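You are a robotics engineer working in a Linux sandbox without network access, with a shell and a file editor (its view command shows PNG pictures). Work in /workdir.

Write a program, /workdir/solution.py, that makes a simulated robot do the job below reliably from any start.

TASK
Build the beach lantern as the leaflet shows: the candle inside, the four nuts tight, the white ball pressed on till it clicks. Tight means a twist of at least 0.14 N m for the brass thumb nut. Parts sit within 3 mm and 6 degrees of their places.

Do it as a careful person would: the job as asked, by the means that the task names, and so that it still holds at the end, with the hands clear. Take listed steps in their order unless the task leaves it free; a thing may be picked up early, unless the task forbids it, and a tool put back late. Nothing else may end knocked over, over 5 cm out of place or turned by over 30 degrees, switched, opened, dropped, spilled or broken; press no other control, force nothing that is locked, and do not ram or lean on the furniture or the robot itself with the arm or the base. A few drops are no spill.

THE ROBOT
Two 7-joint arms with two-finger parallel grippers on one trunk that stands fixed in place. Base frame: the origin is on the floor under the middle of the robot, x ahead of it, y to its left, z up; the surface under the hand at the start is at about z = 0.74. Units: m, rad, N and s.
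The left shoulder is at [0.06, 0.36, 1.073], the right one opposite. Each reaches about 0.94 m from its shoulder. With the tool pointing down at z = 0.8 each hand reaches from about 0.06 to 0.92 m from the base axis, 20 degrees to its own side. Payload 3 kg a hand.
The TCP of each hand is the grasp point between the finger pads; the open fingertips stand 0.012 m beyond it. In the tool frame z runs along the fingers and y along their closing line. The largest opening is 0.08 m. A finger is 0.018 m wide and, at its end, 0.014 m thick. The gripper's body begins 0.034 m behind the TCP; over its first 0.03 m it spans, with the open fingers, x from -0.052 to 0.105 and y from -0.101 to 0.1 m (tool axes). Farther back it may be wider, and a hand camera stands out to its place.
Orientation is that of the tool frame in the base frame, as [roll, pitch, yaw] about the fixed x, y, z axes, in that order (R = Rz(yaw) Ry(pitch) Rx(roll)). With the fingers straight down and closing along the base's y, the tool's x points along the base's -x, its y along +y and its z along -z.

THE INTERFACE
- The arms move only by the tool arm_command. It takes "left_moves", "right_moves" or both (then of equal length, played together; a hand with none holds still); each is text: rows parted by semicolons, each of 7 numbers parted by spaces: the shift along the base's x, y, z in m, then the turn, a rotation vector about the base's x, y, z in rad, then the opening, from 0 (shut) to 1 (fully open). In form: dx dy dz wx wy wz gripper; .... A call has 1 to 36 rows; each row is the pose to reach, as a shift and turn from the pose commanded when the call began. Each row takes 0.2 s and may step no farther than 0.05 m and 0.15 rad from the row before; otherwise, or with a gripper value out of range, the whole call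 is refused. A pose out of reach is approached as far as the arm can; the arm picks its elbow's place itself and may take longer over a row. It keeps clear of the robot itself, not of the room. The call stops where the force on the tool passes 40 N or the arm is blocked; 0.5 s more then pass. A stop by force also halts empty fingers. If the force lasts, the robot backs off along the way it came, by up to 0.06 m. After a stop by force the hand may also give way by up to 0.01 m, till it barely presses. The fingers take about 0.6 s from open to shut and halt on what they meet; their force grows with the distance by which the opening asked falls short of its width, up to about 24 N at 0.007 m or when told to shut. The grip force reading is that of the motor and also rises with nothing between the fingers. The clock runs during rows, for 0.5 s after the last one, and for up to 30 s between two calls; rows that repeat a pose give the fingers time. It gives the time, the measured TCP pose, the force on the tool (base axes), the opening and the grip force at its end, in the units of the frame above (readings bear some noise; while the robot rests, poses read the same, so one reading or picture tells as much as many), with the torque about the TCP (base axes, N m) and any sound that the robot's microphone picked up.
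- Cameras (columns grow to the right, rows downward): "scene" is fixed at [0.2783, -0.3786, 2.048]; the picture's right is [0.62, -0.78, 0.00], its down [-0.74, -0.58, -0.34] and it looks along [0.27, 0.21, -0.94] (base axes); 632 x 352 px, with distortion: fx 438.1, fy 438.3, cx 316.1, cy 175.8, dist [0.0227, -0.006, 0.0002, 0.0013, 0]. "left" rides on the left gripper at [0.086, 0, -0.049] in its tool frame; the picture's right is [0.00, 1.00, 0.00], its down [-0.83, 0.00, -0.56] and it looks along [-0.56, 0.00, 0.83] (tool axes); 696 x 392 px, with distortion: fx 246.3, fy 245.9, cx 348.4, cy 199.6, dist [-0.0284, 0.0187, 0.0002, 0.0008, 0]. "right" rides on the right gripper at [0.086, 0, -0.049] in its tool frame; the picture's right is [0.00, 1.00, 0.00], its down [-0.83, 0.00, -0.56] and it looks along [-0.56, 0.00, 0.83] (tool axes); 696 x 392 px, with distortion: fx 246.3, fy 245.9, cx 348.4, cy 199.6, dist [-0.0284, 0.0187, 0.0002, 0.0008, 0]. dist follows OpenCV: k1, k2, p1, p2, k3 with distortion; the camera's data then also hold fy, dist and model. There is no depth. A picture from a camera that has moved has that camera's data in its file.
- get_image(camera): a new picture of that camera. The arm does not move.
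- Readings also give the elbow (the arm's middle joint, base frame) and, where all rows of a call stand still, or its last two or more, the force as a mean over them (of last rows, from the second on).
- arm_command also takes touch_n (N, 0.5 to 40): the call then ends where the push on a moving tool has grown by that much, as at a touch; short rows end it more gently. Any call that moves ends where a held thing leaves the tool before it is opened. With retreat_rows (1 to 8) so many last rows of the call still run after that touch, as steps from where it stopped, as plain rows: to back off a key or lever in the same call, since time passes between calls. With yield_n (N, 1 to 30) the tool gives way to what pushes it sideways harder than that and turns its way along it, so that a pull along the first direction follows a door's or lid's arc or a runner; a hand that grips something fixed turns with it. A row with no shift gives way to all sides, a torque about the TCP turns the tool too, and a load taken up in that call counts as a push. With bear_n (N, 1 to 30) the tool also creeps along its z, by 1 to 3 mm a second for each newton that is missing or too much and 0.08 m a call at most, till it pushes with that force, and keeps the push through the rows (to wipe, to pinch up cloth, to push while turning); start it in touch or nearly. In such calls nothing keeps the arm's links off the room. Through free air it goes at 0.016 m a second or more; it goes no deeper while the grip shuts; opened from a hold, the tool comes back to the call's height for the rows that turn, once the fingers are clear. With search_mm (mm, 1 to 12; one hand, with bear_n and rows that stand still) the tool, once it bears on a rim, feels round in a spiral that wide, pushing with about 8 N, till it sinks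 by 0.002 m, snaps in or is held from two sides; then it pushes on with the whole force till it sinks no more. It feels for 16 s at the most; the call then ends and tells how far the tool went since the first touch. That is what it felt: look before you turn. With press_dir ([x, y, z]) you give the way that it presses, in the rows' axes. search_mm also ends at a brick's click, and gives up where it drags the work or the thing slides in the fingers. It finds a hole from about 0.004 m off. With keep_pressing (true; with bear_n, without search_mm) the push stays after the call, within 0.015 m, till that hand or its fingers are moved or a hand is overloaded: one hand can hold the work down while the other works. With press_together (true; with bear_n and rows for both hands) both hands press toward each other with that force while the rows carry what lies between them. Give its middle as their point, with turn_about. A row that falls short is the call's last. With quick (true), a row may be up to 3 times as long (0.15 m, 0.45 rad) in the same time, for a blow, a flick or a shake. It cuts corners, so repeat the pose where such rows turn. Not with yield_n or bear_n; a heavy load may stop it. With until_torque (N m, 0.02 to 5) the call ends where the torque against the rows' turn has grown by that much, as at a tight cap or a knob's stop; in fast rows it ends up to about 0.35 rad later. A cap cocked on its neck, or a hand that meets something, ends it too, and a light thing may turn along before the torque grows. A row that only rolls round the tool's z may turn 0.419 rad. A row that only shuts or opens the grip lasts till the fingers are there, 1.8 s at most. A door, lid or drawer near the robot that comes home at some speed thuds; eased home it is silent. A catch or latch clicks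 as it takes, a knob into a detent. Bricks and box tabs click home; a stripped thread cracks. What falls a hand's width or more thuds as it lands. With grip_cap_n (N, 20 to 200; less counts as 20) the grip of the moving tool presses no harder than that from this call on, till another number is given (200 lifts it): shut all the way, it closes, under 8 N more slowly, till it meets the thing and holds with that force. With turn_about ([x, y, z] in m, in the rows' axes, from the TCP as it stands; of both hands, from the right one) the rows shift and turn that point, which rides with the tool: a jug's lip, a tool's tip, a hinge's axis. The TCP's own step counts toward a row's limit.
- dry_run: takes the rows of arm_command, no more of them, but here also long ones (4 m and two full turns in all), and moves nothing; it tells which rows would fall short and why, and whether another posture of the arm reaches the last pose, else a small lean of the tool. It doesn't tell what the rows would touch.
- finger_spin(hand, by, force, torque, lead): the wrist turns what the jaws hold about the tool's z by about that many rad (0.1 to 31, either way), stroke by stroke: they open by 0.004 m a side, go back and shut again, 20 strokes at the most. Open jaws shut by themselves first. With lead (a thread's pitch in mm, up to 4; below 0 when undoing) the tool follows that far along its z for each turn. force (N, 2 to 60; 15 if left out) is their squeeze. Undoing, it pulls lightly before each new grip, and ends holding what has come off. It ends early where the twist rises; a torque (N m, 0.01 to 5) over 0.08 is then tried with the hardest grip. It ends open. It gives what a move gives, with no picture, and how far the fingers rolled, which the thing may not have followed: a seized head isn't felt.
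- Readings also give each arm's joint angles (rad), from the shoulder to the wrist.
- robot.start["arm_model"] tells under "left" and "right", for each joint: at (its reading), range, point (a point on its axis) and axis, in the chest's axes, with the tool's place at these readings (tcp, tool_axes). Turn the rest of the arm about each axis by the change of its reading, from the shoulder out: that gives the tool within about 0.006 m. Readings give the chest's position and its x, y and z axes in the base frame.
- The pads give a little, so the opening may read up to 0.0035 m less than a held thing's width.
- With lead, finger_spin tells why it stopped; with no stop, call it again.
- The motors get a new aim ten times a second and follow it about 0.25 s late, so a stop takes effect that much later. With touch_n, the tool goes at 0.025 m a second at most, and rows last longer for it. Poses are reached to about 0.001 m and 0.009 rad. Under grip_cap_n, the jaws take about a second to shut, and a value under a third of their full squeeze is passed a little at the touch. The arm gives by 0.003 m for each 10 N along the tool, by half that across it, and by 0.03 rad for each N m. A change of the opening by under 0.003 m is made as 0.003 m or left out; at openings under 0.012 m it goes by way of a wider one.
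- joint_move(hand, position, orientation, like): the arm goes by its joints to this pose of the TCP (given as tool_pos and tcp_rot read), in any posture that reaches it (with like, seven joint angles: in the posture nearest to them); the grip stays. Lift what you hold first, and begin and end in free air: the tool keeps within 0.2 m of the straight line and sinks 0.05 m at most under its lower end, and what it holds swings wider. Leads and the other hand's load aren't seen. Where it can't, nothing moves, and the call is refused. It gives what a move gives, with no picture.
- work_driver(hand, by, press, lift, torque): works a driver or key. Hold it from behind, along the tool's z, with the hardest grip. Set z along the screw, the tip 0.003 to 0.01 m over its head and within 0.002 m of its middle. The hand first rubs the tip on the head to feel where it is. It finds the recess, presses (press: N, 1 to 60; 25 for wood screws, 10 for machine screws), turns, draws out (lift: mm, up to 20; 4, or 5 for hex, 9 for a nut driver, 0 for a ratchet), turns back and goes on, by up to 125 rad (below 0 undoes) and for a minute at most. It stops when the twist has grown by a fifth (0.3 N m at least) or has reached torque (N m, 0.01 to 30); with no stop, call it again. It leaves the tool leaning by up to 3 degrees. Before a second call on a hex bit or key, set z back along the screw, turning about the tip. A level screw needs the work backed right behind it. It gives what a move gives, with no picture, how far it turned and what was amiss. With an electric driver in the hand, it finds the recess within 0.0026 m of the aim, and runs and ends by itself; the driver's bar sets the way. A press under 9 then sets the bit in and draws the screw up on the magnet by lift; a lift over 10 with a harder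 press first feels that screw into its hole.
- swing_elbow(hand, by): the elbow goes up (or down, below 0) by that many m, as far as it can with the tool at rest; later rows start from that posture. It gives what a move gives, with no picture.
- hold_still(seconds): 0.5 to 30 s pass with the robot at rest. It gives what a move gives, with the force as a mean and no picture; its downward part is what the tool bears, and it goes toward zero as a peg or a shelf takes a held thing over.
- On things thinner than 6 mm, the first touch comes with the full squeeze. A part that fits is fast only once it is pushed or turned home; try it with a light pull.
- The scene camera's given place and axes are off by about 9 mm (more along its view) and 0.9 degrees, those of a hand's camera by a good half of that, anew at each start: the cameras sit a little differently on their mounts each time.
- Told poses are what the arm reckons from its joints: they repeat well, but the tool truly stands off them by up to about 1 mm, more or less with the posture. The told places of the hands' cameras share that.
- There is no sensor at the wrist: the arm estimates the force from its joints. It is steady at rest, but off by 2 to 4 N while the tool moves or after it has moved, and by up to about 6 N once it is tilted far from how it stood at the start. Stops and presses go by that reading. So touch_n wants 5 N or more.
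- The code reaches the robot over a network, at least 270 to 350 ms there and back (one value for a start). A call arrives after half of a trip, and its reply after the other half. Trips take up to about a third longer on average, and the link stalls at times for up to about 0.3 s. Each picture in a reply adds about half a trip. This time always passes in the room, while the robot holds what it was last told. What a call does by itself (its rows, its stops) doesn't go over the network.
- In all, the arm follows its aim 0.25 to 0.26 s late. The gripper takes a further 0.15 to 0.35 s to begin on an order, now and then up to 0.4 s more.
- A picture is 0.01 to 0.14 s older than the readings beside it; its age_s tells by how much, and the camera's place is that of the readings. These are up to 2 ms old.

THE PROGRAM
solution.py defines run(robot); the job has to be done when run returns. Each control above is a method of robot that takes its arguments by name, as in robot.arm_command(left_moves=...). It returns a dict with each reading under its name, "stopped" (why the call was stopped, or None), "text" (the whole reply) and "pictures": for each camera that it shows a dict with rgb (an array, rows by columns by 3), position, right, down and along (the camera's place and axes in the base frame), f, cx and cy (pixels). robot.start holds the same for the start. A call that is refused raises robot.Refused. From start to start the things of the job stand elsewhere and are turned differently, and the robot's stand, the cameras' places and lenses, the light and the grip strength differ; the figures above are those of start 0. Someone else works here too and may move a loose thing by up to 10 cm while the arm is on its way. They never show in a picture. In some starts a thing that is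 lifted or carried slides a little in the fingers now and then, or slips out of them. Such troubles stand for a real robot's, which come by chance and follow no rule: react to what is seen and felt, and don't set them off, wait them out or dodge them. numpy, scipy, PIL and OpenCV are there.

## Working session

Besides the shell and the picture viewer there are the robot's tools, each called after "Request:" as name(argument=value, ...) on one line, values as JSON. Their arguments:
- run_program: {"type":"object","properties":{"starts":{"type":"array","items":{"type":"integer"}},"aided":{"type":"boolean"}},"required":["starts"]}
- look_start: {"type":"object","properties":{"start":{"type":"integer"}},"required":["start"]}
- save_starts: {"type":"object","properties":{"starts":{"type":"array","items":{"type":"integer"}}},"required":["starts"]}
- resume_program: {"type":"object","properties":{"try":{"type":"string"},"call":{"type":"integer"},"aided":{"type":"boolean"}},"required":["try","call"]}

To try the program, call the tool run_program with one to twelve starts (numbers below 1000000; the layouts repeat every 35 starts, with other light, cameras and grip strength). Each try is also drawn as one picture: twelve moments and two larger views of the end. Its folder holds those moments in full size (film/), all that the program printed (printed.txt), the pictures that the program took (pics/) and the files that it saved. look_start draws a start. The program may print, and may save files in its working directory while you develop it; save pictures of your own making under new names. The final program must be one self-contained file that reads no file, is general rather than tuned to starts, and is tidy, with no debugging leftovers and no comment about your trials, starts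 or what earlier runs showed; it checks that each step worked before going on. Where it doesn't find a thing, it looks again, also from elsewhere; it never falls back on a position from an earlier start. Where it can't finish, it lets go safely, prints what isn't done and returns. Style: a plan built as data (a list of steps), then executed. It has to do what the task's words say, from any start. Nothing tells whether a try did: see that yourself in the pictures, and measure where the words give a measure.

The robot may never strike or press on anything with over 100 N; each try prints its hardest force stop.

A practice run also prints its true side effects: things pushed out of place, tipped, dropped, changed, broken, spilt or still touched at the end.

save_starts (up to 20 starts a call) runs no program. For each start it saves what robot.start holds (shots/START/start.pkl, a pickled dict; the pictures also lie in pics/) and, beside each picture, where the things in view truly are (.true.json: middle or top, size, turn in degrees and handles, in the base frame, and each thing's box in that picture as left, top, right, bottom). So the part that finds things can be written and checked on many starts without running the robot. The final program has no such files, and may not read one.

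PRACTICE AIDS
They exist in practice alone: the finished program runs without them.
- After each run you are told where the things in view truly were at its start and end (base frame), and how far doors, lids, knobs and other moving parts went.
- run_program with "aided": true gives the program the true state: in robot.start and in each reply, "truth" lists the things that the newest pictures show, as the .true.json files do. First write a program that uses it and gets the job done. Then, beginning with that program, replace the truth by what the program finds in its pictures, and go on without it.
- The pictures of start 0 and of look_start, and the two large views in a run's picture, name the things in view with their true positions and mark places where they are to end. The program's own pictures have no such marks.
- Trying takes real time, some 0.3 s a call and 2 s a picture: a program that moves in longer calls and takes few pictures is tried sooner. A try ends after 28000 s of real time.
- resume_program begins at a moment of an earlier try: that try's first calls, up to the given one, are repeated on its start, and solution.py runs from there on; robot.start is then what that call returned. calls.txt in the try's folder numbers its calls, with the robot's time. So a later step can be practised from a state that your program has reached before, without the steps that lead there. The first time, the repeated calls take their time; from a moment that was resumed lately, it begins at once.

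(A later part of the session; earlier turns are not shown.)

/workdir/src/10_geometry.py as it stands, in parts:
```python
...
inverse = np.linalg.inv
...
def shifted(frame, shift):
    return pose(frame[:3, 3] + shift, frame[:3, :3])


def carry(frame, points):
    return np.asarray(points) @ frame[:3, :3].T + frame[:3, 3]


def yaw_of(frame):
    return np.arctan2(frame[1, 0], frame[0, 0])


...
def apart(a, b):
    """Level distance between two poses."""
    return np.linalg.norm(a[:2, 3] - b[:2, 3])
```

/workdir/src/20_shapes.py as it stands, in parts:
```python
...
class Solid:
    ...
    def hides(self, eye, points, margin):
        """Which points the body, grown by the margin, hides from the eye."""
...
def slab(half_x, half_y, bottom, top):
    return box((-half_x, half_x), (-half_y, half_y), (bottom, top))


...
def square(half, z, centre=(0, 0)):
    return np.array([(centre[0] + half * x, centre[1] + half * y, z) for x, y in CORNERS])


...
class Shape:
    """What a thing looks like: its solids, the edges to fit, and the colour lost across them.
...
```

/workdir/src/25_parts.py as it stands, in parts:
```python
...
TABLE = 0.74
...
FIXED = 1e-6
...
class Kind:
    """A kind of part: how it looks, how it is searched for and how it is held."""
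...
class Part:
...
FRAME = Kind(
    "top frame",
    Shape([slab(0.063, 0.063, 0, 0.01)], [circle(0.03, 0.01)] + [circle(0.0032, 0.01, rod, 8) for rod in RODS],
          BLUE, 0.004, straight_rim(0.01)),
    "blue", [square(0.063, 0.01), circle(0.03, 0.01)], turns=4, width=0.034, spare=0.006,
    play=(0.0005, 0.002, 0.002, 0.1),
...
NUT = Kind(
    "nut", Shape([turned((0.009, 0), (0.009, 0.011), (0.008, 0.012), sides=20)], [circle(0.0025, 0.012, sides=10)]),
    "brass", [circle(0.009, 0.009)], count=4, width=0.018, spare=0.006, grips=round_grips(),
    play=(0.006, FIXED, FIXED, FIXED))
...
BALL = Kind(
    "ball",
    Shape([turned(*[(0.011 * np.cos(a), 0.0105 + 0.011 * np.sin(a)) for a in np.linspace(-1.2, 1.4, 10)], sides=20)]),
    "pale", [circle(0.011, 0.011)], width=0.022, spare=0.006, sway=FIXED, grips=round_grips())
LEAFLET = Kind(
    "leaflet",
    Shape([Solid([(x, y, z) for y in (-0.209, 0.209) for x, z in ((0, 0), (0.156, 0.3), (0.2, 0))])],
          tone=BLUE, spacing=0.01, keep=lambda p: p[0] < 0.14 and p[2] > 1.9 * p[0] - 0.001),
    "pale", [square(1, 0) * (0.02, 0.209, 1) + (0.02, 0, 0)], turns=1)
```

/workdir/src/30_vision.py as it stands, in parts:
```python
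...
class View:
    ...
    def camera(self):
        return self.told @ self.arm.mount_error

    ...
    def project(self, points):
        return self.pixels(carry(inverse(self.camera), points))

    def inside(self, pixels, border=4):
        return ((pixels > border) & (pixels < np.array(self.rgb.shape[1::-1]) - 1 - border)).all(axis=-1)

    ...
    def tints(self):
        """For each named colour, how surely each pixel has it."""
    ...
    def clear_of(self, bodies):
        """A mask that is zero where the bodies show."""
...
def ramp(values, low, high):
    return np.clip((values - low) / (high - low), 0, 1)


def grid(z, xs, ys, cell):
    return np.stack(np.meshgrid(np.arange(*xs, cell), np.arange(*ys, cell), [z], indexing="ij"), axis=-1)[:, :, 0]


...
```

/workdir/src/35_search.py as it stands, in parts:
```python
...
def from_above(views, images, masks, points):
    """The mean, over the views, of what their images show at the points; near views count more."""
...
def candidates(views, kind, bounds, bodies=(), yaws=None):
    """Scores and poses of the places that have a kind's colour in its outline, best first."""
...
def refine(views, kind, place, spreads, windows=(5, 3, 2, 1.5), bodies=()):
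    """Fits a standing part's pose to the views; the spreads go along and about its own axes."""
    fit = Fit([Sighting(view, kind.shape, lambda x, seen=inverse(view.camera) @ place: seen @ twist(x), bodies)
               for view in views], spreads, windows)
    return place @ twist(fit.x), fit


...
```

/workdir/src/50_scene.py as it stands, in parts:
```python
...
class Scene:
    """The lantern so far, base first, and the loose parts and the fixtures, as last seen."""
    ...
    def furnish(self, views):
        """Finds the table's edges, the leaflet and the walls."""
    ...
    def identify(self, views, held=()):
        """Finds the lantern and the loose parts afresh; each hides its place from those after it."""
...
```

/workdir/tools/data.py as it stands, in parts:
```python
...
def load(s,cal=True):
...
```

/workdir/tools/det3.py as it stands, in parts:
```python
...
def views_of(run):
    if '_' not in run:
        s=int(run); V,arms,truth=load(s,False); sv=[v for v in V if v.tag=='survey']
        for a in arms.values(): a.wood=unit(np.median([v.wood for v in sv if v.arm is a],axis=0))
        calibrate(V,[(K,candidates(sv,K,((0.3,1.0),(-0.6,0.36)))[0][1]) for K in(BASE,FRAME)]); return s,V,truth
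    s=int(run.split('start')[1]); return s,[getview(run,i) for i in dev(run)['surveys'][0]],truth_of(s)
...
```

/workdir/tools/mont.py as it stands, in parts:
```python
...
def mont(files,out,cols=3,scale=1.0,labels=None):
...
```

Request:
run_program(starts=[20,23,24,26,28,29,31,33,34])

```text
start 20: the program ran to its end; ended at 76 s after 41 calls; force stops 0; side effects: none; picture: runs/016_start20/film.png
truly, at the start (base frame, m): lantern base middle [0.529, -0.101, 0.809], turned -177.0 degrees; grooved post middle [0.499, 0.041, 0.802], turned -114.0 degrees; sea-glass pane middle [0.766, 0.036, 0.795], turned 8.0 degrees; grooved post middle [0.519, 0.086, 0.802], turned -114.0 degrees; sea-glass pane middle [0.759, 0.086, 0.795], turned 8.0 degrees; grooved post middle [0.54, 0.132, 0.802], turned -114.0 degrees; sea-glass pane middle [0.751, 0.135, 0.795], turned 8.0 degrees; grooved post middle [0.56, 0.177, 0.802], turned -114.0 degrees; sea-glass pane middle [0.744, 0.185, 0.795], turned 8.0 degrees; brass candle cup middle [0.563, -0.388, 0.749], turned 28.0 degrees; cream votive candle middle [0.594, -0.278, 0.769], turned 97.0 degrees; top frame middle [0.717, -0.285, 0.745], turned -81.0 degrees; copper hood middle [0.743, -0.496, 0.768], turned -12.0 degrees; brass thumb nut middle [0.703, -0.04, 0.746], turned -166.0 degrees; brass thumb nut middle [0.59, -0.215, 0.746], turned -160.0 degrees; brass thumb nut middle [0.756, -0.423, 0.746], turned -174.0 degrees
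truly, at the end (base frame, m): lantern base middle [0.529, -0.101, 0.809], turned -177.0 degrees; grooved post middle [0.499, 0.041, 0.802], turned -114.0 degrees; sea-glass pane middle [0.766, 0.036, 0.795], turned 8.0 degrees; grooved post middle [0.519, 0.086, 0.802], turned -114.0 degrees; sea-glass pane middle [0.759, 0.086, 0.795], turned 8.0 degrees; grooved post middle [0.54, 0.132, 0.802], turned -114.0 degrees; sea-glass pane middle [0.751, 0.135, 0.795], turned 8.0 degrees; grooved post middle [0.56, 0.177, 0.802], turned -114.0 degrees; sea-glass pane middle [0.744, 0.185, 0.795], turned 8.0 degrees; brass candle cup middle [0.563, -0.388, 0.749], turned 28.0 degrees; cream votive candle middle [0.594, -0.278, 0.769], turned 97.0 degrees; top frame middle [0.717, -0.285, 0.745], turned -81.0 degrees; copper hood middle [0.743, -0.496, 0.768], turned -12.0 degrees; brass thumb nut middle [0.703, -0.04, 0.746], turned -166.0 degrees; brass thumb nut middle [0.59, -0.215, 0.746], turned -160.0 degrees; brass thumb nut middle [0.756, -0.423, 0.746], turned -174.0 degrees

start 23: the program ran to its end; ended at 75 s after 41 calls; force stops 0; side effects: none; picture: runs/016_start23/film.png
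truly, at the start (base frame, m): lantern base middle [0.626, -0.113, 0.809], turned 144.0 degrees; grooved post middle [0.624, 0.028, 0.802], turned -90.0 degrees; sea-glass pane middle [0.742, 0.092, 0.795], turned 5.0 degrees; grooved post middle [0.623, 0.078, 0.802], turned -90.0 degrees; sea-glass pane middle [0.737, 0.141, 0.795], turned 5.0 degrees; grooved post middle [0.623, 0.128, 0.802], turned -90.0 degrees; sea-glass pane middle [0.733, 0.191, 0.795], turned 5.0 degrees; grooved post middle [0.623, 0.178, 0.802], turned -90.0 degrees; sea-glass pane middle [0.728, 0.241, 0.795], turned 5.0 degrees; brass candle cup middle [0.605, -0.274, 0.749], turned -89.0 degrees; cream votive candle middle [0.46, -0.195, 0.769], turned 84.0 degrees; top frame middle [0.726, -0.312, 0.745], turned -95.0 degrees; copper hood middle [0.729, -0.453, 0.768], turned -133.0 degrees; brass thumb nut middle [0.473, 0.104, 0.746], turned 139.0 degrees; brass thumb nut middle [0.78, -0.243, 0.75], turned 22.0 degrees; brass thumb nut middle [0.474, -0.418, 0.746], turned -70.0 degrees
truly, at the end (base frame, m): lantern base middle [0.626, -0.113, 0.809], turned 144.0 degrees; grooved post middle [0.624, 0.028, 0.802], turned -90.0 degrees; sea-glass pane middle [0.742, 0.092, 0.795], turned 5.0 degrees; grooved post middle [0.623, 0.078, 0.802], turned -90.0 degrees; sea-glass pane middle [0.737, 0.141, 0.795], turned 5.0 degrees; grooved post middle [0.623, 0.128, 0.802], turned -90.0 degrees; sea-glass pane middle [0.733, 0.191, 0.795], turned 5.0 degrees; grooved post middle [0.623, 0.178, 0.802], turned -90.0 degrees; sea-glass pane middle [0.728, 0.241, 0.795], turned 5.0 degrees; brass candle cup middle [0.605, -0.274, 0.749], turned -89.0 degrees; cream votive candle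 middle [0.46, -0.195, 0.769], turned 84.0 degrees; top frame middle [0.726, -0.312, 0.745], turned -95.0 degrees; copper hood middle [0.729, -0.453, 0.768], turned -133.0 degrees; brass thumb nut middle [0.473, 0.104, 0.746], turned 139.0 degrees; brass thumb nut middle [0.78, -0.243, 0.75], turned 22.0 degrees; brass thumb nut middle [0.474, -0.418, 0.746], turned -70.0 degrees

start 24: the program ran to its end; ended at 72 s after 41 calls; force stops 0; side effects: none; picture: runs/016_start24/film.png
truly, at the start (base frame, m): lantern base middle [0.66, -0.136, 0.809], turned -93.0 degrees; grooved post middle [0.528, -0.026, 0.802], turned -77.0 degrees; sea-glass pane middle [0.723, -0.002, 0.795], turned 0.0 degrees; grooved post middle [0.517, 0.023, 0.802], turned -77.0 degrees; sea-glass pane middle [0.723, 0.048, 0.795], turned 0.0 degrees; grooved post middle [0.506, 0.072, 0.802], turned -77.0 degrees; sea-glass pane middle [0.723, 0.098, 0.795], turned 0.0 degrees; grooved post middle [0.494, 0.121, 0.802], turned -77.0 degrees; sea-glass pane middle [0.723, 0.148, 0.795], turned 0.0 degrees; brass candle cup middle [0.483, -0.191, 0.749], turned 134.0 degrees; cream votive candle middle [0.516, -0.367, 0.769], turned -107.0 degrees; top frame middle [0.746, -0.321, 0.745], turned -86.0 degrees; copper hood middle [0.706, -0.495, 0.768], turned -113.0 degrees; brass thumb nut middle [0.685, 0.22, 0.746], turned -171.0 degrees; brass thumb nut middle [0.808, -0.17, 0.746], turned -125.0 degrees; brass thumb nut middle [0.531, -0.305, 0.746], turned -53.0 degrees
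truly, at the end (base frame, m): lantern base middle [0.66, -0.136, 0.809], turned -93.0 degrees; grooved post middle [0.528, -0.026, 0.802], turned -77.0 degrees; sea-glass pane middle [0.723, -0.002, 0.795], turned 0.0 degrees; grooved post middle [0.517, 0.023, 0.802], turned -77.0 degrees; sea-glass pane middle [0.723, 0.048, 0.795], turned 0.0 degrees; grooved post middle [0.506, 0.072, 0.802], turned -77.0 degrees; sea-glass pane middle [0.723, 0.098, 0.795], turned 0.0 degrees; grooved post middle [0.494, 0.121, 0.802], turned -77.0 degrees; sea-glass pane middle [0.723, 0.148, 0.795], turned 0.0 degrees; brass candle cup middle [0.483, -0.191, 0.749], turned 134.0 degrees; cream votive candle middle [0.516, -0.367, 0.769], turned -107.0 degrees; top frame middle [0.746, -0.321, 0.745], turned -86.0 degrees; copper hood middle [0.706, -0.495, 0.768], turned -113.0 degrees; brass thumb nut middle [0.685, 0.22, 0.746], turned -171.0 degrees; brass thumb nut middle [0.808, -0.17, 0.746], turned -125.0 degrees; brass thumb nut middle [0.531, -0.305, 0.746], turned -53.0 degrees

start 26: the program ran to its end; ended at 74 s after 41 calls; force stops 0; side effects: none; picture: runs/016_start26/film.png
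truly, at the start (base frame, m): lantern base middle [0.649, -0.09, 0.809], turned 18.0 degrees; grooved post middle [0.642, 0.041, 0.802], turned -84.0 degrees; sea-glass pane middle [0.753, 0.051, 0.795], turned -4.0 degrees; grooved post middle [0.637, 0.091, 0.802], turned -84.0 degrees; sea-glass pane middle [0.756, 0.101, 0.795], turned -4.0 degrees; grooved post middle [0.632, 0.141, 0.802], turned -84.0 degrees; sea-glass pane middle [0.76, 0.151, 0.795], turned -4.0 degrees; grooved post middle [0.626, 0.19, 0.802], turned -84.0 degrees; sea-glass pane middle [0.763, 0.201, 0.795], turned -4.0 degrees; brass candle cup middle [0.605, -0.259, 0.749], turned -117.0 degrees; cream votive candle middle [0.672, -0.457, 0.769], turned 12.0 degrees; top frame middle [0.724, -0.294, 0.745], turned -1.0 degrees; copper hood middle [0.474, -0.27, 0.768], turned 2.0 degrees; brass thumb nut middle [0.64, 0.269, 0.746], turned 63.0 degrees; brass thumb nut middle [0.456, 0.042, 0.746], turned 12.0 degrees; brass thumb nut middle [0.53, -0.1, 0.746], turned -132.0 degrees
truly, at the end (base frame, m): lantern base middle [0.649, -0.09, 0.809], turned 18.0 degrees; grooved post middle [0.642, 0.041, 0.802], turned -84.0 degrees; sea-glass pane middle [0.753, 0.051, 0.795], turned -4.0 degrees; grooved post middle [0.637, 0.091, 0.802], turned -84.0 degrees; sea-glass pane middle [0.756, 0.101, 0.795], turned -4.0 degrees; grooved post middle [0.632, 0.141, 0.802], turned -84.0 degrees; sea-glass pane middle [0.76, 0.151, 0.795], turned -4.0 degrees; grooved post middle [0.626, 0.19, 0.802], turned -84.0 degrees; sea-glass pane middle [0.763, 0.201, 0.795], turned -4.0 degrees; brass candle cup middle [0.605, -0.259, 0.749], turned -117.0 degrees; cream votive candle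 middle [0.672, -0.457, 0.769], turned 12.0 degrees; top frame middle [0.724, -0.294, 0.745], turned -1.0 degrees; copper hood middle [0.474, -0.27, 0.768], turned 2.0 degrees; brass thumb nut middle [0.64, 0.269, 0.746], turned 63.0 degrees; brass thumb nut middle [0.456, 0.042, 0.746], turned 12.0 degrees; brass thumb nut middle [0.53, -0.1, 0.746], turned -132.0 degrees

start 28: the program ran to its end; ended at 75 s after 41 calls; force stops 0; side effects: none; picture: runs/016_start28/film.png
truly, at the start (base frame, m): lantern base middle [0.698, -0.164, 0.809], turned -86.0 degrees; grooved post middle [0.628, 0.022, 0.802], turned -91.0 degrees; sea-glass pane middle [0.777, 0.044, 0.795], turned -1.0 degrees; grooved post middle [0.629, 0.072, 0.802], turned -91.0 degrees; sea-glass pane middle [0.778, 0.094, 0.795], turned -1.0 degrees; grooved post middle [0.63, 0.122, 0.802], turned -91.0 degrees; sea-glass pane middle [0.778, 0.144, 0.795], turned -1.0 degrees; grooved post middle [0.632, 0.172, 0.802], turned -91.0 degrees; sea-glass pane middle [0.779, 0.194, 0.795], turned -1.0 degrees; brass candle cup middle [0.58, -0.264, 0.749], turned -85.0 degrees; cream votive candle middle [0.534, -0.386, 0.769], turned -134.0 degrees; top frame middle [0.769, -0.339, 0.745], turned -91.0 degrees; copper hood middle [0.769, -0.494, 0.768], turned 147.0 degrees; brass thumb nut middle [0.527, -0.162, 0.746], turned 99.0 degrees; brass thumb nut middle [0.683, 0.041, 0.746], turned 82.0 degrees; brass thumb nut middle [0.606, -0.154, 0.746], turned -94.0 degrees
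truly, at the end (base frame, m): lantern base middle [0.698, -0.164, 0.809], turned -86.0 degrees; grooved post middle [0.628, 0.022, 0.802], turned -91.0 degrees; sea-glass pane middle [0.777, 0.044, 0.795], turned -1.0 degrees; grooved post middle [0.629, 0.072, 0.802], turned -91.0 degrees; sea-glass pane middle [0.778, 0.094, 0.795], turned -1.0 degrees; grooved post middle [0.63, 0.122, 0.802], turned -91.0 degrees; sea-glass pane middle [0.778, 0.144, 0.795], turned -1.0 degrees; grooved post middle [0.632, 0.172, 0.802], turned -91.0 degrees; sea-glass pane middle [0.779, 0.194, 0.795], turned -1.0 degrees; brass candle cup middle [0.58, -0.264, 0.749], turned -85.0 degrees; cream votive candle middle [0.534, -0.386, 0.769], turned -134.0 degrees; top frame middle [0.769, -0.339, 0.745], turned -91.0 degrees; copper hood middle [0.769, -0.494, 0.768], turned 147.0 degrees; brass thumb nut middle [0.527, -0.162, 0.746], turned 99.0 degrees; brass thumb nut middle [0.683, 0.041, 0.746], turned 82.0 degrees; brass thumb nut middle [0.606, -0.154, 0.746], turned -94.0 degrees

start 29: the program ran to its end; ended at 157 s after 100 calls; force stops 0; side effects: none; picture: runs/016_start29/film.png
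truly, at the start (base frame, m): lantern base middle [0.404, -0.319, 0.809], turned 118.0 degrees; grooved post middle [0.469, 0.012, 0.802], turned -114.0 degrees; sea-glass pane middle [0.731, 0.03, 0.795], turned -5.0 degrees; grooved post middle [0.489, 0.058, 0.802], turned -114.0 degrees; sea-glass pane middle [0.735, 0.08, 0.795], turned -5.0 degrees; grooved post middle [0.51, 0.104, 0.802], turned -114.0 degrees; sea-glass pane middle [0.739, 0.13, 0.795], turned -5.0 degrees; grooved post middle [0.53, 0.149, 0.802], turned -114.0 degrees; sea-glass pane middle [0.743, 0.179, 0.795], turned -5.0 degrees; brass candle cup middle [0.581, -0.216, 0.749], turned -104.0 degrees; cream votive candle middle [0.494, -0.107, 0.769], turned -164.0 degrees; top frame middle [0.752, -0.304, 0.745], turned -94.0 degrees; copper hood middle [0.796, -0.495, 0.768], turned 77.0 degrees; brass thumb nut middle [0.606, -0.094, 0.746], turned 120.0 degrees; brass thumb nut middle [0.709, -0.104, 0.746], turned 122.0 degrees; brass thumb nut middle [0.692, -0.199, 0.746], turned 57.0 degrees
truly, at the end (base frame, m): lantern base middle [0.404, -0.319, 0.809], turned 118.0 degrees; grooved post middle [0.469, 0.012, 0.802], turned -114.0 degrees; sea-glass pane middle [0.731, 0.03, 0.795], turned -5.0 degrees; grooved post middle [0.489, 0.058, 0.802], turned -114.0 degrees; sea-glass pane middle [0.735, 0.08, 0.795], turned -5.0 degrees; grooved post middle [0.51, 0.104, 0.802], turned -114.0 degrees; sea-glass pane middle [0.739, 0.13, 0.795], turned -5.0 degrees; grooved post middle [0.53, 0.149, 0.802], turned -114.0 degrees; sea-glass pane middle [0.743, 0.179, 0.795], turned -5.0 degrees; brass candle cup middle [0.581, -0.216, 0.749], turned -104.0 degrees; cream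 votive candle middle [0.494, -0.107, 0.769], turned -164.0 degrees; top frame middle [0.752, -0.304, 0.745], turned -94.0 degrees; copper hood middle [0.796, -0.495, 0.768], turned 77.0 degrees; brass thumb nut middle [0.606, -0.094, 0.746], turned 120.0 degrees; brass thumb nut middle [0.709, -0.104, 0.746], turned 122.0 degrees; brass thumb nut middle [0.692, -0.199, 0.746], turned 57.0 degrees
Could not look over the table: the right hand fell short.
Could not look over the table: the right hand fell short.
Could not look over the table: the right hand fell short.
Could not look over the table: the right hand fell short.

start 31: the program ran to its end; ended at 72 s after 41 calls; force stops 0; side effects: none; picture: runs/016_start31/film.png
truly, at the start (base frame, m): lantern base middle [0.657, -0.085, 0.809], turned -78.0 degrees; grooved post middle [0.618, 0.115, 0.802], turned -86.0 degrees; sea-glass pane middle [0.717, 0.129, 0.795], turned 2.0 degrees; grooved post middle [0.615, 0.165, 0.802], turned -86.0 degrees; sea-glass pane middle [0.715, 0.179, 0.795], turned 2.0 degrees; grooved post middle [0.611, 0.215, 0.802], turned -86.0 degrees; sea-glass pane middle [0.714, 0.229, 0.795], turned 2.0 degrees; grooved post middle [0.608, 0.265, 0.802], turned -86.0 degrees; sea-glass pane middle [0.712, 0.279, 0.795], turned 2.0 degrees; brass candle cup middle [0.518, -0.105, 0.749], turned -63.0 degrees; cream votive candle middle [0.903, -0.371, 0.769], turned -37.0 degrees; top frame middle [0.738, -0.237, 0.745], turned -90.0 degrees; copper hood middle [0.63, -0.367, 0.768], turned -7.0 degrees; brass thumb nut middle [0.467, 0.034, 0.746], turned 97.0 degrees; brass thumb nut middle [0.741, 0.061, 0.749], turned -106.0 degrees; brass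 thumb nut middle [0.579, -0.284, 0.746], turned 9.0 degrees
truly, at the end (base frame, m): lantern base middle [0.657, -0.085, 0.809], turned -78.0 degrees; grooved post middle [0.618, 0.115, 0.802], turned -86.0 degrees; sea-glass pane middle [0.717, 0.129, 0.795], turned 2.0 degrees; grooved post middle [0.615, 0.165, 0.802], turned -86.0 degrees; sea-glass pane middle [0.715, 0.179, 0.795], turned 2.0 degrees; grooved post middle [0.611, 0.215, 0.802], turned -86.0 degrees; sea-glass pane middle [0.714, 0.229, 0.795], turned 2.0 degrees; grooved post middle [0.608, 0.265, 0.802], turned -86.0 degrees; sea-glass pane middle [0.712, 0.279, 0.795], turned 2.0 degrees; brass candle cup middle [0.518, -0.105, 0.749], turned -63.0 degrees; cream votive candle middle [0.903, -0.371, 0.769], turned -37.0 degrees; top frame middle [0.738, -0.237, 0.745], turned -90.0 degrees; copper hood middle [0.63, -0.367, 0.768], turned -7.0 degrees; brass thumb nut middle [0.467, 0.034, 0.746], turned 97.0 degrees; brass thumb nut middle [0.741, 0.061, 0.749], turned -106.0 degrees; brass thumb nut middle [0.579, -0.284, 0.746], turned 9.0 degrees

start 33: the program ran to its end; ended at 72 s after 41 calls; force stops 0; side effects: none; picture: runs/016_start33/film.png
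truly, at the start (base frame, m): lantern base middle [0.535, -0.109, 0.809], turned -133.0 degrees; grooved post middle [0.553, 0.042, 0.802], turned -90.0 degrees; sea-glass pane middle [0.759, 0.061, 0.795], turned 13.0 degrees; grooved post middle [0.552, 0.092, 0.802], turned -90.0 degrees; sea-glass pane middle [0.747, 0.11, 0.795], turned 13.0 degrees; grooved post middle [0.552, 0.142, 0.802], turned -90.0 degrees; sea-glass pane middle [0.736, 0.159, 0.795], turned 13.0 degrees; grooved post middle [0.552, 0.192, 0.802], turned -90.0 degrees; sea-glass pane middle [0.724, 0.207, 0.795], turned 13.0 degrees; brass candle cup middle [0.877, -0.359, 0.749], turned -120.0 degrees; cream votive candle middle [0.714, -0.027, 0.769], turned 86.0 degrees; top frame middle [0.744, -0.274, 0.745], turned -94.0 degrees; copper hood middle [0.572, -0.492, 0.768], turned 106.0 degrees; brass thumb nut middle [0.596, -0.267, 0.746], turned -19.0 degrees; brass thumb nut middle [0.764, -0.026, 0.754], turned 54.0 degrees; brass thumb nut middle [0.659, -0.075, 0.746], turned -84.0 degrees
truly, at the end (base frame, m): lantern base middle [0.535, -0.109, 0.809], turned -133.0 degrees; grooved post middle [0.553, 0.042, 0.802], turned -90.0 degrees; sea-glass pane middle [0.759, 0.061, 0.795], turned 13.0 degrees; grooved post middle [0.552, 0.092, 0.802], turned -90.0 degrees; sea-glass pane middle [0.747, 0.11, 0.795], turned 13.0 degrees; grooved post middle [0.552, 0.142, 0.802], turned -90.0 degrees; sea-glass pane middle [0.736, 0.159, 0.795], turned 13.0 degrees; grooved post middle [0.552, 0.192, 0.802], turned -90.0 degrees; sea-glass pane middle [0.724, 0.207, 0.795], turned 13.0 degrees; brass candle cup middle [0.877, -0.359, 0.749], turned -120.0 degrees; cream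 votive candle middle [0.714, -0.027, 0.769], turned 86.0 degrees; top frame middle [0.744, -0.274, 0.745], turned -94.0 degrees; copper hood middle [0.572, -0.492, 0.768], turned 106.0 degrees; brass thumb nut middle [0.596, -0.267, 0.746], turned -19.0 degrees; brass thumb nut middle [0.764, -0.026, 0.754], turned 54.0 degrees; brass thumb nut middle [0.659, -0.075, 0.746], turned -84.0 degrees

start 34: the program ran to its end; ended at 76 s after 41 calls; force stops 0; side effects: none; picture: runs/016_start34/film.png
truly, at the start (base frame, m): lantern base middle [0.635, -0.025, 0.809], turned -173.0 degrees; grooved post middle [0.472, 0.12, 0.802], turned -125.0 degrees; sea-glass pane middle [0.727, 0.089, 0.795], turned -1.0 degrees; grooved post middle [0.5, 0.161, 0.802], turned -125.0 degrees; sea-glass pane middle [0.728, 0.139, 0.795], turned -1.0 degrees; grooved post middle [0.529, 0.202, 0.802], turned -125.0 degrees; sea-glass pane middle [0.729, 0.189, 0.795], turned -1.0 degrees; grooved post middle [0.558, 0.243, 0.802], turned -125.0 degrees; sea-glass pane middle [0.73, 0.239, 0.795], turned -1.0 degrees; brass candle cup middle [0.574, -0.33, 0.749], turned -164.0 degrees; cream votive candle middle [0.517, -0.404, 0.769], turned -160.0 degrees; top frame middle [0.733, -0.275, 0.745], turned -91.0 degrees; copper hood middle [0.774, -0.404, 0.768], turned 1.0 degrees; brass thumb nut middle [0.807, 0.115, 0.746], turned 96.0 degrees; brass thumb nut middle [0.635, -0.196, 0.746], turned 51.0 degrees; brass thumb nut middle [0.511, -0.084, 0.746], turned 66.0 degrees
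truly, at the end (base frame, m): lantern base middle [0.635, -0.025, 0.809], turned -173.0 degrees; grooved post middle [0.472, 0.12, 0.802], turned -125.0 degrees; sea-glass pane middle [0.727, 0.089, 0.795], turned -1.0 degrees; grooved post middle [0.5, 0.161, 0.802], turned -125.0 degrees; sea-glass pane middle [0.728, 0.139, 0.795], turned -1.0 degrees; grooved post middle [0.529, 0.202, 0.802], turned -125.0 degrees; sea-glass pane middle [0.729, 0.189, 0.795], turned -1.0 degrees; grooved post middle [0.558, 0.243, 0.802], turned -125.0 degrees; sea-glass pane middle [0.73, 0.239, 0.795], turned -1.0 degrees; brass candle cup middle [0.574, -0.33, 0.749], turned -164.0 degrees; cream votive candle middle [0.517, -0.404, 0.769], turned -160.0 degrees; top frame middle [0.733, -0.275, 0.745], turned -91.0 degrees; copper hood middle [0.774, -0.404, 0.768], turned 1.0 degrees; brass thumb nut middle [0.807, 0.115, 0.746], turned 96.0 degrees; brass thumb nut middle [0.635, -0.196, 0.746], turned 51.0 degrees; brass thumb nut middle [0.511, -0.084, 0.746], turned 66.0 degrees
```

```bash
cd /workdir && python3 - <<'EOF'
import json,glob
for s in range(35):
    T={}
    for f in glob.glob(f'shots/{s}/pics/*.true.json'):
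        for t in json.load(open(f))['things']: T[(t['name'],tuple(t['centre']))]=t
    for t in T.values():
        if ('nut' in t['name'] and t['centre'][2]>0.7465) or t['tilt']>3: print(s,t['name'],t['centre'],t['tilt'],t['foot_top_z'])
EOF
OMP_NUM_THREADS=1 python3 tools/det3.py $(cd runs; ls -d 015_* 016_* | grep -v start29)
```

```text
5 brass thumb nut [0.86, -0.035, 0.749] 90 [0.737, 0.761]
7 brass thumb nut [0.828, -0.09, 0.754] 0 [0.748, 0.76]
8 brass thumb nut [0.804, -0.115, 0.754] 0 [0.748, 0.76]
9 brass thumb nut [0.867, -0.124, 0.754] 0 [0.748, 0.76]
12 brass thumb nut [0.731, -0.157, 0.75] 31 [0.739, 0.761]
18 brass thumb nut [0.726, -0.311, 0.75] 31 [0.74, 0.76]
23 brass thumb nut [0.78, -0.243, 0.75] 33 [0.738, 0.762]
31 brass thumb nut [0.741, 0.061, 0.749] 90 [0.736, 0.762]
33 brass thumb nut [0.764, -0.026, 0.754] 0 [0.748, 0.76]
015_start12 pane 2.7 y0|nut 4.4 [array([ 0.853, -0.371])] 14s
015_start14  [array([ 0.502, -0.348])] 14s
015_start15  [array([ 0.667, -0.442])] 16s
015_start17  [array([ 0.736, -0.402])] 15s
015_start18 nut 3.1 [array([ 0.566, -0.113])] 16s
015_start2  [array([ 0.642, -0.333])] 15s
015_start5 nut 5.6 [array([ 0.642, -0.346])] 15s
015_start6  [array([ 0.749, -0.111])] 16s
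015_start8  [array([ 0.553, -0.199])] 16s
016_start20  [array([ 0.666, -0.449])] 16s
016_start23 nut 3.2 [array([ 0.623, -0.398])] 16s
016_start24  [array([ 0.544, -0.426])] 16s
016_start26  [array([ 0.695, -0.551])] 16s
016_start28  [array([0.897, 0.006])] 17s
016_start31 nut 7.3 [array([ 0.439, -0.118])] 16s
016_start33 nut ONLY 3 116.3 [array([ 0.785, -0.399])] 16s
016_start34  [array([ 0.483, -0.25 ])] 16s
```

```bash
cd /workdir && cat > tools/peek.py <<'EOF'
"""peek.py RUN:x,y[,z[,half]] ... : nearest two survey views of a point"""
exec(open('/workdir/tools/det3.py').read().split("def job")[0])
def peek(V,p,half=0.03,n=2,size=200):
    p=np.array(p); near=sorted((v for v in V if v.inside(v.project(p),20) and not any(s.hides((inverse(pl)@v.camera)[:3,3],carry(inverse(pl),p[None]),0.005)[0] for s,pl in v.fingers)),key=lambda v:np.linalg.norm(v.camera[:3,3]-p))[:n]
    out=[]
    for v in near:
        h=int(half*246/np.linalg.norm(v.camera[:3,3]-p))+1
        out.append(rot(cv2.resize(cv2.getRectSubPix(np.clip(bgr(v)*1.2,0,255).astype('u1'),(2*h+1,2*h+1),tuple(v.project(p).astype(float))),(size,size),interpolation=cv2.INTER_CUBIC)))
    return out
if __name__=='__main__':
    ims=[];L=[]
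    for a in sys.argv[1:]:
        run,p=a.split(':'); p=[float(x) for x in p.split(',')]; s,V,_=views_of(run)
        o=peek(V,p[:2]+[p[2] if len(p)>2 else 0.75],p[3] if len(p)>3 else 0.035); ims+=o; L+=[str(s)]*len(o)
    mont(ims,'/workdir/view/a.png',6,1.0,L)
EOF
python3 tools/peek.py 015_start5:0.86,-0.035 016_start31:0.741,0.061 015_start12:0.731,-0.157 015_start18:0.726,-0.311 016_start23:0.78,-0.243 016_start33:0.764,-0.026 016_start28:0.897,0.006 016_start26:0.695,-0.551 016_start31:0.439,-0.118 016_start34:0.483,-0.25 015_start6:0.749,-0.111 10:0.639,-0.027; python3 - <<'EOF'
import pickle
for s in range(35):
    try: d=pickle.load(open(f'/workdir/tools/scenes/{s}.pkl','rb'))
    except: continue
    print(s,' '.join('%d'%round((p[2,3]-0.74)*1e3) for n,p in d['parts'] if n=='nut'),end=' | ')
EOF
```

```text
0 1 1 1 0 | 1 1 0 1 0 | 2 0 0 -1 0 | 3 0 0 0 0 | 4 0 0 0 0 | 5 0 0 3 1 | 6 1 0 0 0 | 7 0 0 8 0 | 8 0 1 8 0 | 9 0 1 9 0 | 10 0 0 1 0 | 11 0 0 0 0 | 12 1 1 2 0 | 13 0 0 0 0 | 14 0 0 0 0 | 15 1 1 0 0 | 16 0 0 0 0 | 17 0 0 0 0 | 18 0 0 0 1 | 19 0 0 0 1 | 20 0 0 0 0 | 21 0 0 0 0 | 22 0 0 0 1 | 23 1 -1 1 1 | 24 0 0 1 2 | 25 1 0 8 1 | 26 0 -1 0 -1 | 27 0 0 0 0 | 28 0 0 0 0 | 30 0 0 1 1 | 31 0 0 0 3 | 32 0 0 0 0 | 33 0 0 1 | 34 0 1 1 0 | 
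```

View /workdir/view/a.png

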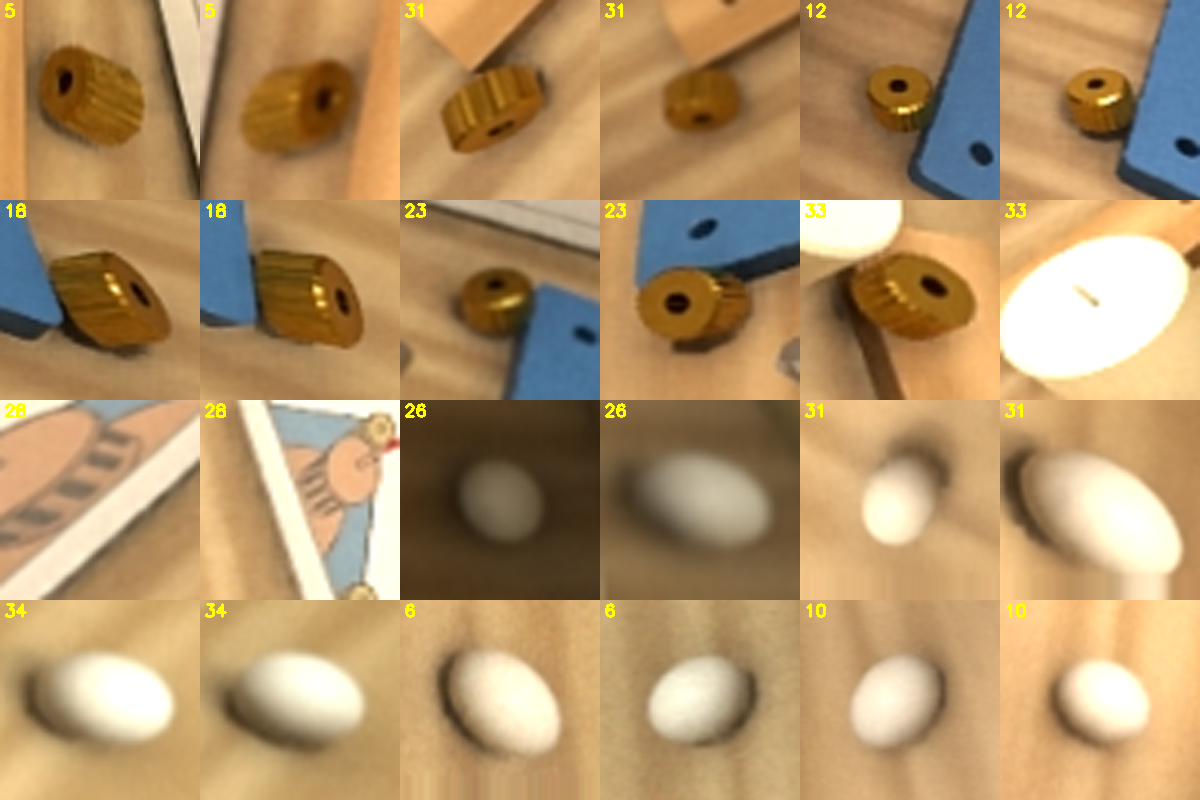

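```bash
cd /workdir && cat > tools/dbg.py <<'EOF'
exec(open('/workdir/tools/det3.py').read().split("def job")[0])
for run,K in (('016_start28',BALL),('016_start33',NUT),('016_start26',BALL)):
    s,V,truth=views_of(run); sc=Scene(); sc.furnish(V); sc.identify(V)
    print(run,sc.bounds,sc.fixtures[0][1][:2,3],np.degrees(yaw_of(sc.fixtures[0][1])))
    bodies=sc.fixtures[:1]+[b for p in sc.loose if p.kind not in(FRAME,K,BALL) for b in p.bodies()]
    op=candidates(V,K,sc.bounds,bodies)
    for i,(score,place) in enumerate(op[:6]):
        near=[v for v in V if v.inside(v.project(place[:3,3]),10)]; near=sorted(near,key=lambda v:apart(v.camera,place))[:10] or V[:1]
        p,fit=refine(near,K,place,(0.008,0.008,*K.play),K.windows)
        p2,fit2=refine(near,K,place,(0.008,0.008,*K.play),K.windows,bodies)
        print(' ',i,'%.2f'%score,place[:2,3],p[:3,3],'share %.2f'%fit.share,fit.count,'| blockers',p2[:3,3],'%.2f'%fit2.share,fit2.count)
    if s==28:
        pts=grid(TABLE+0.01,(0.25,1.1),(-0.7,0.5),0.0015); masks=[v.clear_of(v.fingers) for v in V]
        im=np.dstack([from_above(V,[v.rgb[...,k] for v in V],masks,pts) for k in (2,1,0)])
        cv2.imwrite('/workdir/view/a.png',np.clip(im,0,255).astype('u1')[::-1,::-1])
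EOF
python3 tools/dbg.py
```

```text
016_start28 ((np.float64(0.3000000000000001), np.float64(1.0861093455497839)), (np.float64(-0.6399999999999999), np.float64(0.350000000000001))) [ 0.896 -0.255] 0.18929234162065361
  0 0.40 [0.89  0.006] [0.897 0.006 0.74 ] share 0.55 165 | blockers [0.895 0.006 0.74 ] 0.59 171
  1 0.38 [ 0.89  -0.036] [ 0.9   -0.034  0.74 ] share 0.50 126 | blockers [ 0.9   -0.035  0.74 ] 0.47 96
  2 0.37 [0.894 0.052] [0.898 0.054 0.74 ] share 0.48 142 | blockers [0.897 0.054 0.74 ] 0.45 102
  3 0.36 [ 0.92 -0.03] [ 0.923 -0.028  0.74 ] share 0.32 90 | blockers [ 0.922 -0.031  0.74 ] 0.28 62
  4 0.30 [0.892 0.036] [0.899 0.035 0.74 ] share 0.57 170 | blockers [0.898 0.034 0.74 ] 0.57 162
  5 0.29 [ 1.036 -0.026] [ 1.03  -0.021  0.74 ] share 0.22 66 | blockers [ 1.049 -0.028  0.74 ] 0.43 49
016_start33 ((np.float64(0.25000000000000006), np.float64(1.0292783310642575)), (np.float64(-0.5899999999999999), np.float64(0.398000000000001))) [ 0.839 -0.069] 0.43660571902720186
  0 0.88 [ 0.594 -0.266] [ 0.596 -0.267  0.74 ] share 0.85 317 | blockers [ 0.596 -0.267  0.74 ] 0.89 312
  1 0.88 [ 0.658 -0.074] [ 0.659 -0.075  0.741] share 0.81 287 | blockers [ 0.659 -0.075  0.741] 0.81 277
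  2 0.83 [ 0.59  -0.344] [ 0.592 -0.345  0.74 ] share 0.88 336 | blockers [ 0.592 -0.346  0.74 ] 0.87 328
  3 0.77 [ 0.764 -0.026] [ 0.765 -0.027  0.739] share 0.39 136 | blockers [ 0.764 -0.026  0.748] 0.87 149
  4 0.31 [ 0.25 -0.26] [ 0.25  -0.259  0.742] share 0.37 19 | blockers [ 0.25  -0.259  0.742] 0.37 19
  5 0.27 [ 0.252 -0.366] [ 0.247 -0.364  0.743] share 0.30 12 | blockers [ 0.247 -0.364  0.743] 0.30 12
016_start26 ((np.float64(0.25200000000000006), np.float64(1.0359947500783113)), (np.float64(-0.5899999999999999), np.float64(0.398000000000001))) [ 0.846 -0.097] 0.1907487743673573
  0 0.57 [ 0.696 -0.552] [ 0.695 -0.551  0.74 ] share 0.63 119 | blockers [ 0.695 -0.551  0.74 ] 0.66 105
  1 0.24 [ 0.78 -0.35] [ 0.776 -0.347  0.74 ] share 0.31 99 | blockers [ 0.777 -0.347  0.74 ] 0.27 84
  2 0.17 [ 0.784 -0.24 ] [ 0.779 -0.243  0.74 ] share 0.45 142 | blockers [ 0.779 -0.243  0.74 ] 0.45 142
  3 0.17 [ 0.746 -0.292] [ 0.743 -0.288  0.74 ] share 0.38 117 | blockers [ 0.743 -0.288  0.74 ] 0.38 117
  4 0.17 [ 0.786 -0.322] [ 0.793 -0.324  0.74 ] share 0.36 117 | blockers [ 0.793 -0.324  0.74 ] 0.36 117
  5 0.16 [ 0.788 -0.264] [ 0.786 -0.263  0.74 ] share 0.32 100 | blockers [ 0.786 -0.263  0.74 ] 0.32 100
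```

View /workdir/view/a.png

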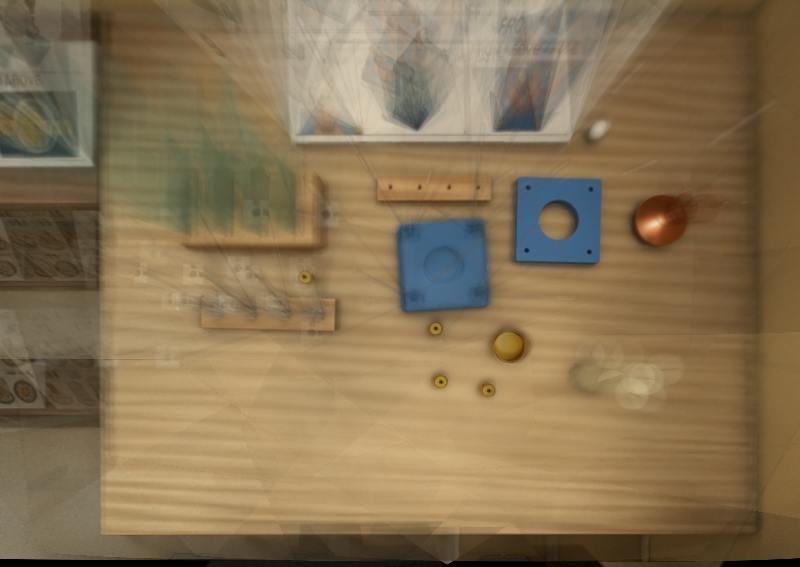

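```bash
cd /workdir && cat > tools/dbg.py <<'EOF'
exec(open('/workdir/tools/peek.py').read().split("if __name__")[0])
ims=[]
for run,p in (('015_start5',(0.86,-0.035,0.749)),('016_start31',(0.741,0.061,0.749))):
    s,V,_=views_of(run); ims+=peek(V,p,0.02,9,170)
mont(ims,'/workdir/view/a.png',6,1.0,['']*len(ims))
STRIP=Kind("strip",Shape([slab(0.018,0.085,0,0.008)],spacing=0.004,keep=lambda p:p[2]>0.007),"ruddy",[square(1,0.008)*(0.018,0.085,1)],turns=2)
def job(run):
    s,V,truth=views_of(run)
    _, place = candidates(V, LEAFLET, ((0.6, 1.1), (-0.45, 0.35)), yaws=np.linspace(-0.15, 0.15, 11))[0]
    fits=[refine(V, LEAFLET, shifted(place, (0, y, 0)), (0.02, 0.03, FIXED, FIXED, FIXED, 0.05), (12, 8, 5, 3, 2)) for y in np.arange(-0.06,0.16,0.03)]
    p,f=max(fits,key=lambda q:q[1].count); other=max([g.count for q,g in fits if apart(p,q)>0.01] or [0])
    out='%d cand %s best %s n %d/%d'%(s,place[:2,3],p[:2,3],f.count,other)
    for v in V:
        log=np.log(cv2.GaussianBlur(v.light,(0,0),0.7)/v.wood+0.003)/2.2; red=log[...,0]-log[...,1]
        v.tints['ruddy']=(ramp(red,0.0,0.06)*ramp(-red,-0.2,-0.12)).astype('f4')
    op=candidates(V,STRIP,((0.6,p[0,3]),(p[1,3]-0.15,p[1,3]+0.15)),Part(LEAFLET,p).bodies(),np.linspace(-0.5,0.5,21))
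    for sc,q in op[:2]:
        q,f=refine(V,STRIP,q,(0.005,0.005,FIXED,FIXED,FIXED,0.05)); out+=' | %.2f %s y%.0f sh %.2f'%(sc,q[:2,3],np.degrees(yaw_of(q)),f.share)
    return out
import multiprocessing as mp
for r in mp.Pool(2).imap(job,sys.argv[1:]): print(r,flush=True)
EOF
OMP_NUM_THREADS=1 python3 tools/dbg.py 0 1 4 7 9 10 19 25 $(cd runs; ls -d 015_* 016_* | grep -v start29)
```

```text
0 cand [ 0.846 -0.114] best [ 0.846 -0.098] n 504/430 | 0.42 [ 0.768 -0.102] y0 sh 0.83 | 0.37 [0.645 0.05 ] y1 sh 0.28
1 cand [ 0.896 -0.166] best [ 0.893 -0.106] n 371/369 | 0.52 [ 0.819 -0.152] y0 sh 0.84 | 0.28 [ 0.818 -0.084] y1 sh 0.53
4 cand [ 0.896 -0.084] best [ 0.896 -0.044] n 653/505 | 0.52 [ 0.818 -0.052] y0 sh 0.84 | 0.37 [ 0.819 -0.106] y0 sh 0.65
7 cand [ 0.892 -0.032] best [ 0.892 -0.007] n 587/454 | 0.46 [ 0.842 -0.056] y-1 sh 0.87 | 0.35 [ 0.842 -0.036] y-1 sh 0.79
9 cand [ 0.936 -0.048] best [ 0.937 -0.02 ] n 584/491 | 0.49 [ 0.866 -0.04 ] y-4 sh 0.88 | 0.36 [0.869 0.014] y-3 sh 0.59
10 cand [ 0.844 -0.052] best [ 0.844 -0.047] n 404/224 | 0.53 [ 0.767 -0.051] y0 sh 0.91 | 0.44 [ 0.768 -0.09 ] y0 sh 0.79
19 cand [ 0.88  -0.066] best [ 0.881 -0.041] n 573/479 | 0.48 [ 0.817 -0.052] y0 sh 0.84 | 0.28 [0.816 0.016] y1 sh 0.59
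25 cand [ 0.846 -0.062] best [ 0.847 -0.047] n 518/438 | 0.48 [ 0.783 -0.053] y14 sh 0.88 | 0.35 [ 0.791 -0.088] y14 sh 0.69
12 cand [ 0.884 -0.05 ] best [ 0.885 -0.016] n 583/491 | 0.50 [ 0.818 -0.052] y0 sh 0.82 | 0.27 [0.637 0.135] y4 sh 0.28
14 cand [ 0.838 -0.12 ] best [ 0.839 -0.07 ] n 651/535 | 0.44 [ 0.768 -0.052] y0 sh 0.89 | 0.39 [ 0.768 -0.09 ] y0 sh 0.73
15 cand [ 0.826 -0.108] best [ 0.827 -0.103] n 451/382 | 0.51 [ 0.768 -0.102] y0 sh 0.90 | 0.44 [ 0.768 -0.14 ] y0 sh 0.74
17 cand [ 0.844 -0.138] best [ 0.845 -0.099] n 426/414 | 0.54 [ 0.768 -0.102] y0 sh 0.87 | 0.27 [ 0.822 -0.227] y0 sh 0.60
18 cand [ 0.894 -0.116] best [ 0.896 -0.075] n 561/474 | 0.49 [ 0.819 -0.054] y0 sh 0.92 | 0.31 [ 0.869 -0.225] y-0 sh 0.50
2 cand [ 0.88  -0.086] best [ 0.882 -0.052] n 531/483 | 0.54 [ 0.818 -0.052] y-0 sh 0.90 | 0.21 [0.667 0.092] y1 sh 0.39
5 cand [ 0.888 -0.042] best [ 0.889 -0.024] n 598/482 | 0.59 [ 0.827 -0.047] y-6 sh 0.89 | 0.43 [0.832 0.001] y-6 sh 0.63
6 cand [ 0.928 -0.032] best [ 0.93  -0.027] n 497/470 | 0.48 [ 0.868 -0.052] y0 sh 0.90 | 0.39 [ 0.868 -0.083] y0 sh 0.76
8 cand [ 0.886 -0.154] best [ 0.887 -0.117] n 436/417 | 0.53 [ 0.797 -0.088] y-13 sh 0.87 | 0.29 [ 0.81  -0.024] y-11 sh 0.55
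20 cand [ 0.844 -0.104] best [ 0.844 -0.098] n 499/430 | 0.51 [ 0.767 -0.102] y0 sh 0.91 | 0.32 [ 0.819 -0.247] y1 sh 0.58
23 cand [ 0.826 -0.11 ] best [ 0.827 -0.072] n 526/451 | 0.49 [ 0.767 -0.101] y0 sh 0.92 | 0.32 [ 0.768 -0.168] y0 sh 0.68
24 cand [ 0.846 -0.192] best [ 0.846 -0.148] n 557/518 | 0.47 [ 0.768 -0.152] y-0 sh 0.90 | 0.30 [ 0.824 -0.296] y2 sh 0.52
26 cand [ 0.844 -0.108] best [ 0.846 -0.097] n 582/538 | 0.48 [ 0.768 -0.102] y0 sh 0.86 | 0.38 [ 0.769 -0.139] y0 sh 0.68
28 cand [ 0.896 -0.21 ] best [ 0.897 -0.146] n 577/571 | 0.50 [ 0.819 -0.152] y0 sh 0.92 | 0.34 [ 0.872 -0.297] y-0 sh 0.69
31 cand [ 0.834 -0.094] best [ 0.835 -0.06 ] n 575/529 | 0.47 [ 0.775 -0.024] y2 sh 0.88 | 0.36 [ 0.777 -0.084] y2 sh 0.63
33 cand [ 0.84  -0.074] best [ 0.839 -0.069] n 472/359 | 0.44 [ 0.782 -0.083] y6 sh 0.81 | 0.44 [ 0.786 -0.118] y6 sh 0.71
34 cand [ 0.844 -0.082] best [ 0.845 -0.047] n 582/557 | 0.49 [ 0.767 -0.052] y0 sh 0.89 | 0.33 [ 0.818 -0.197] y-1 sh 0.55
```

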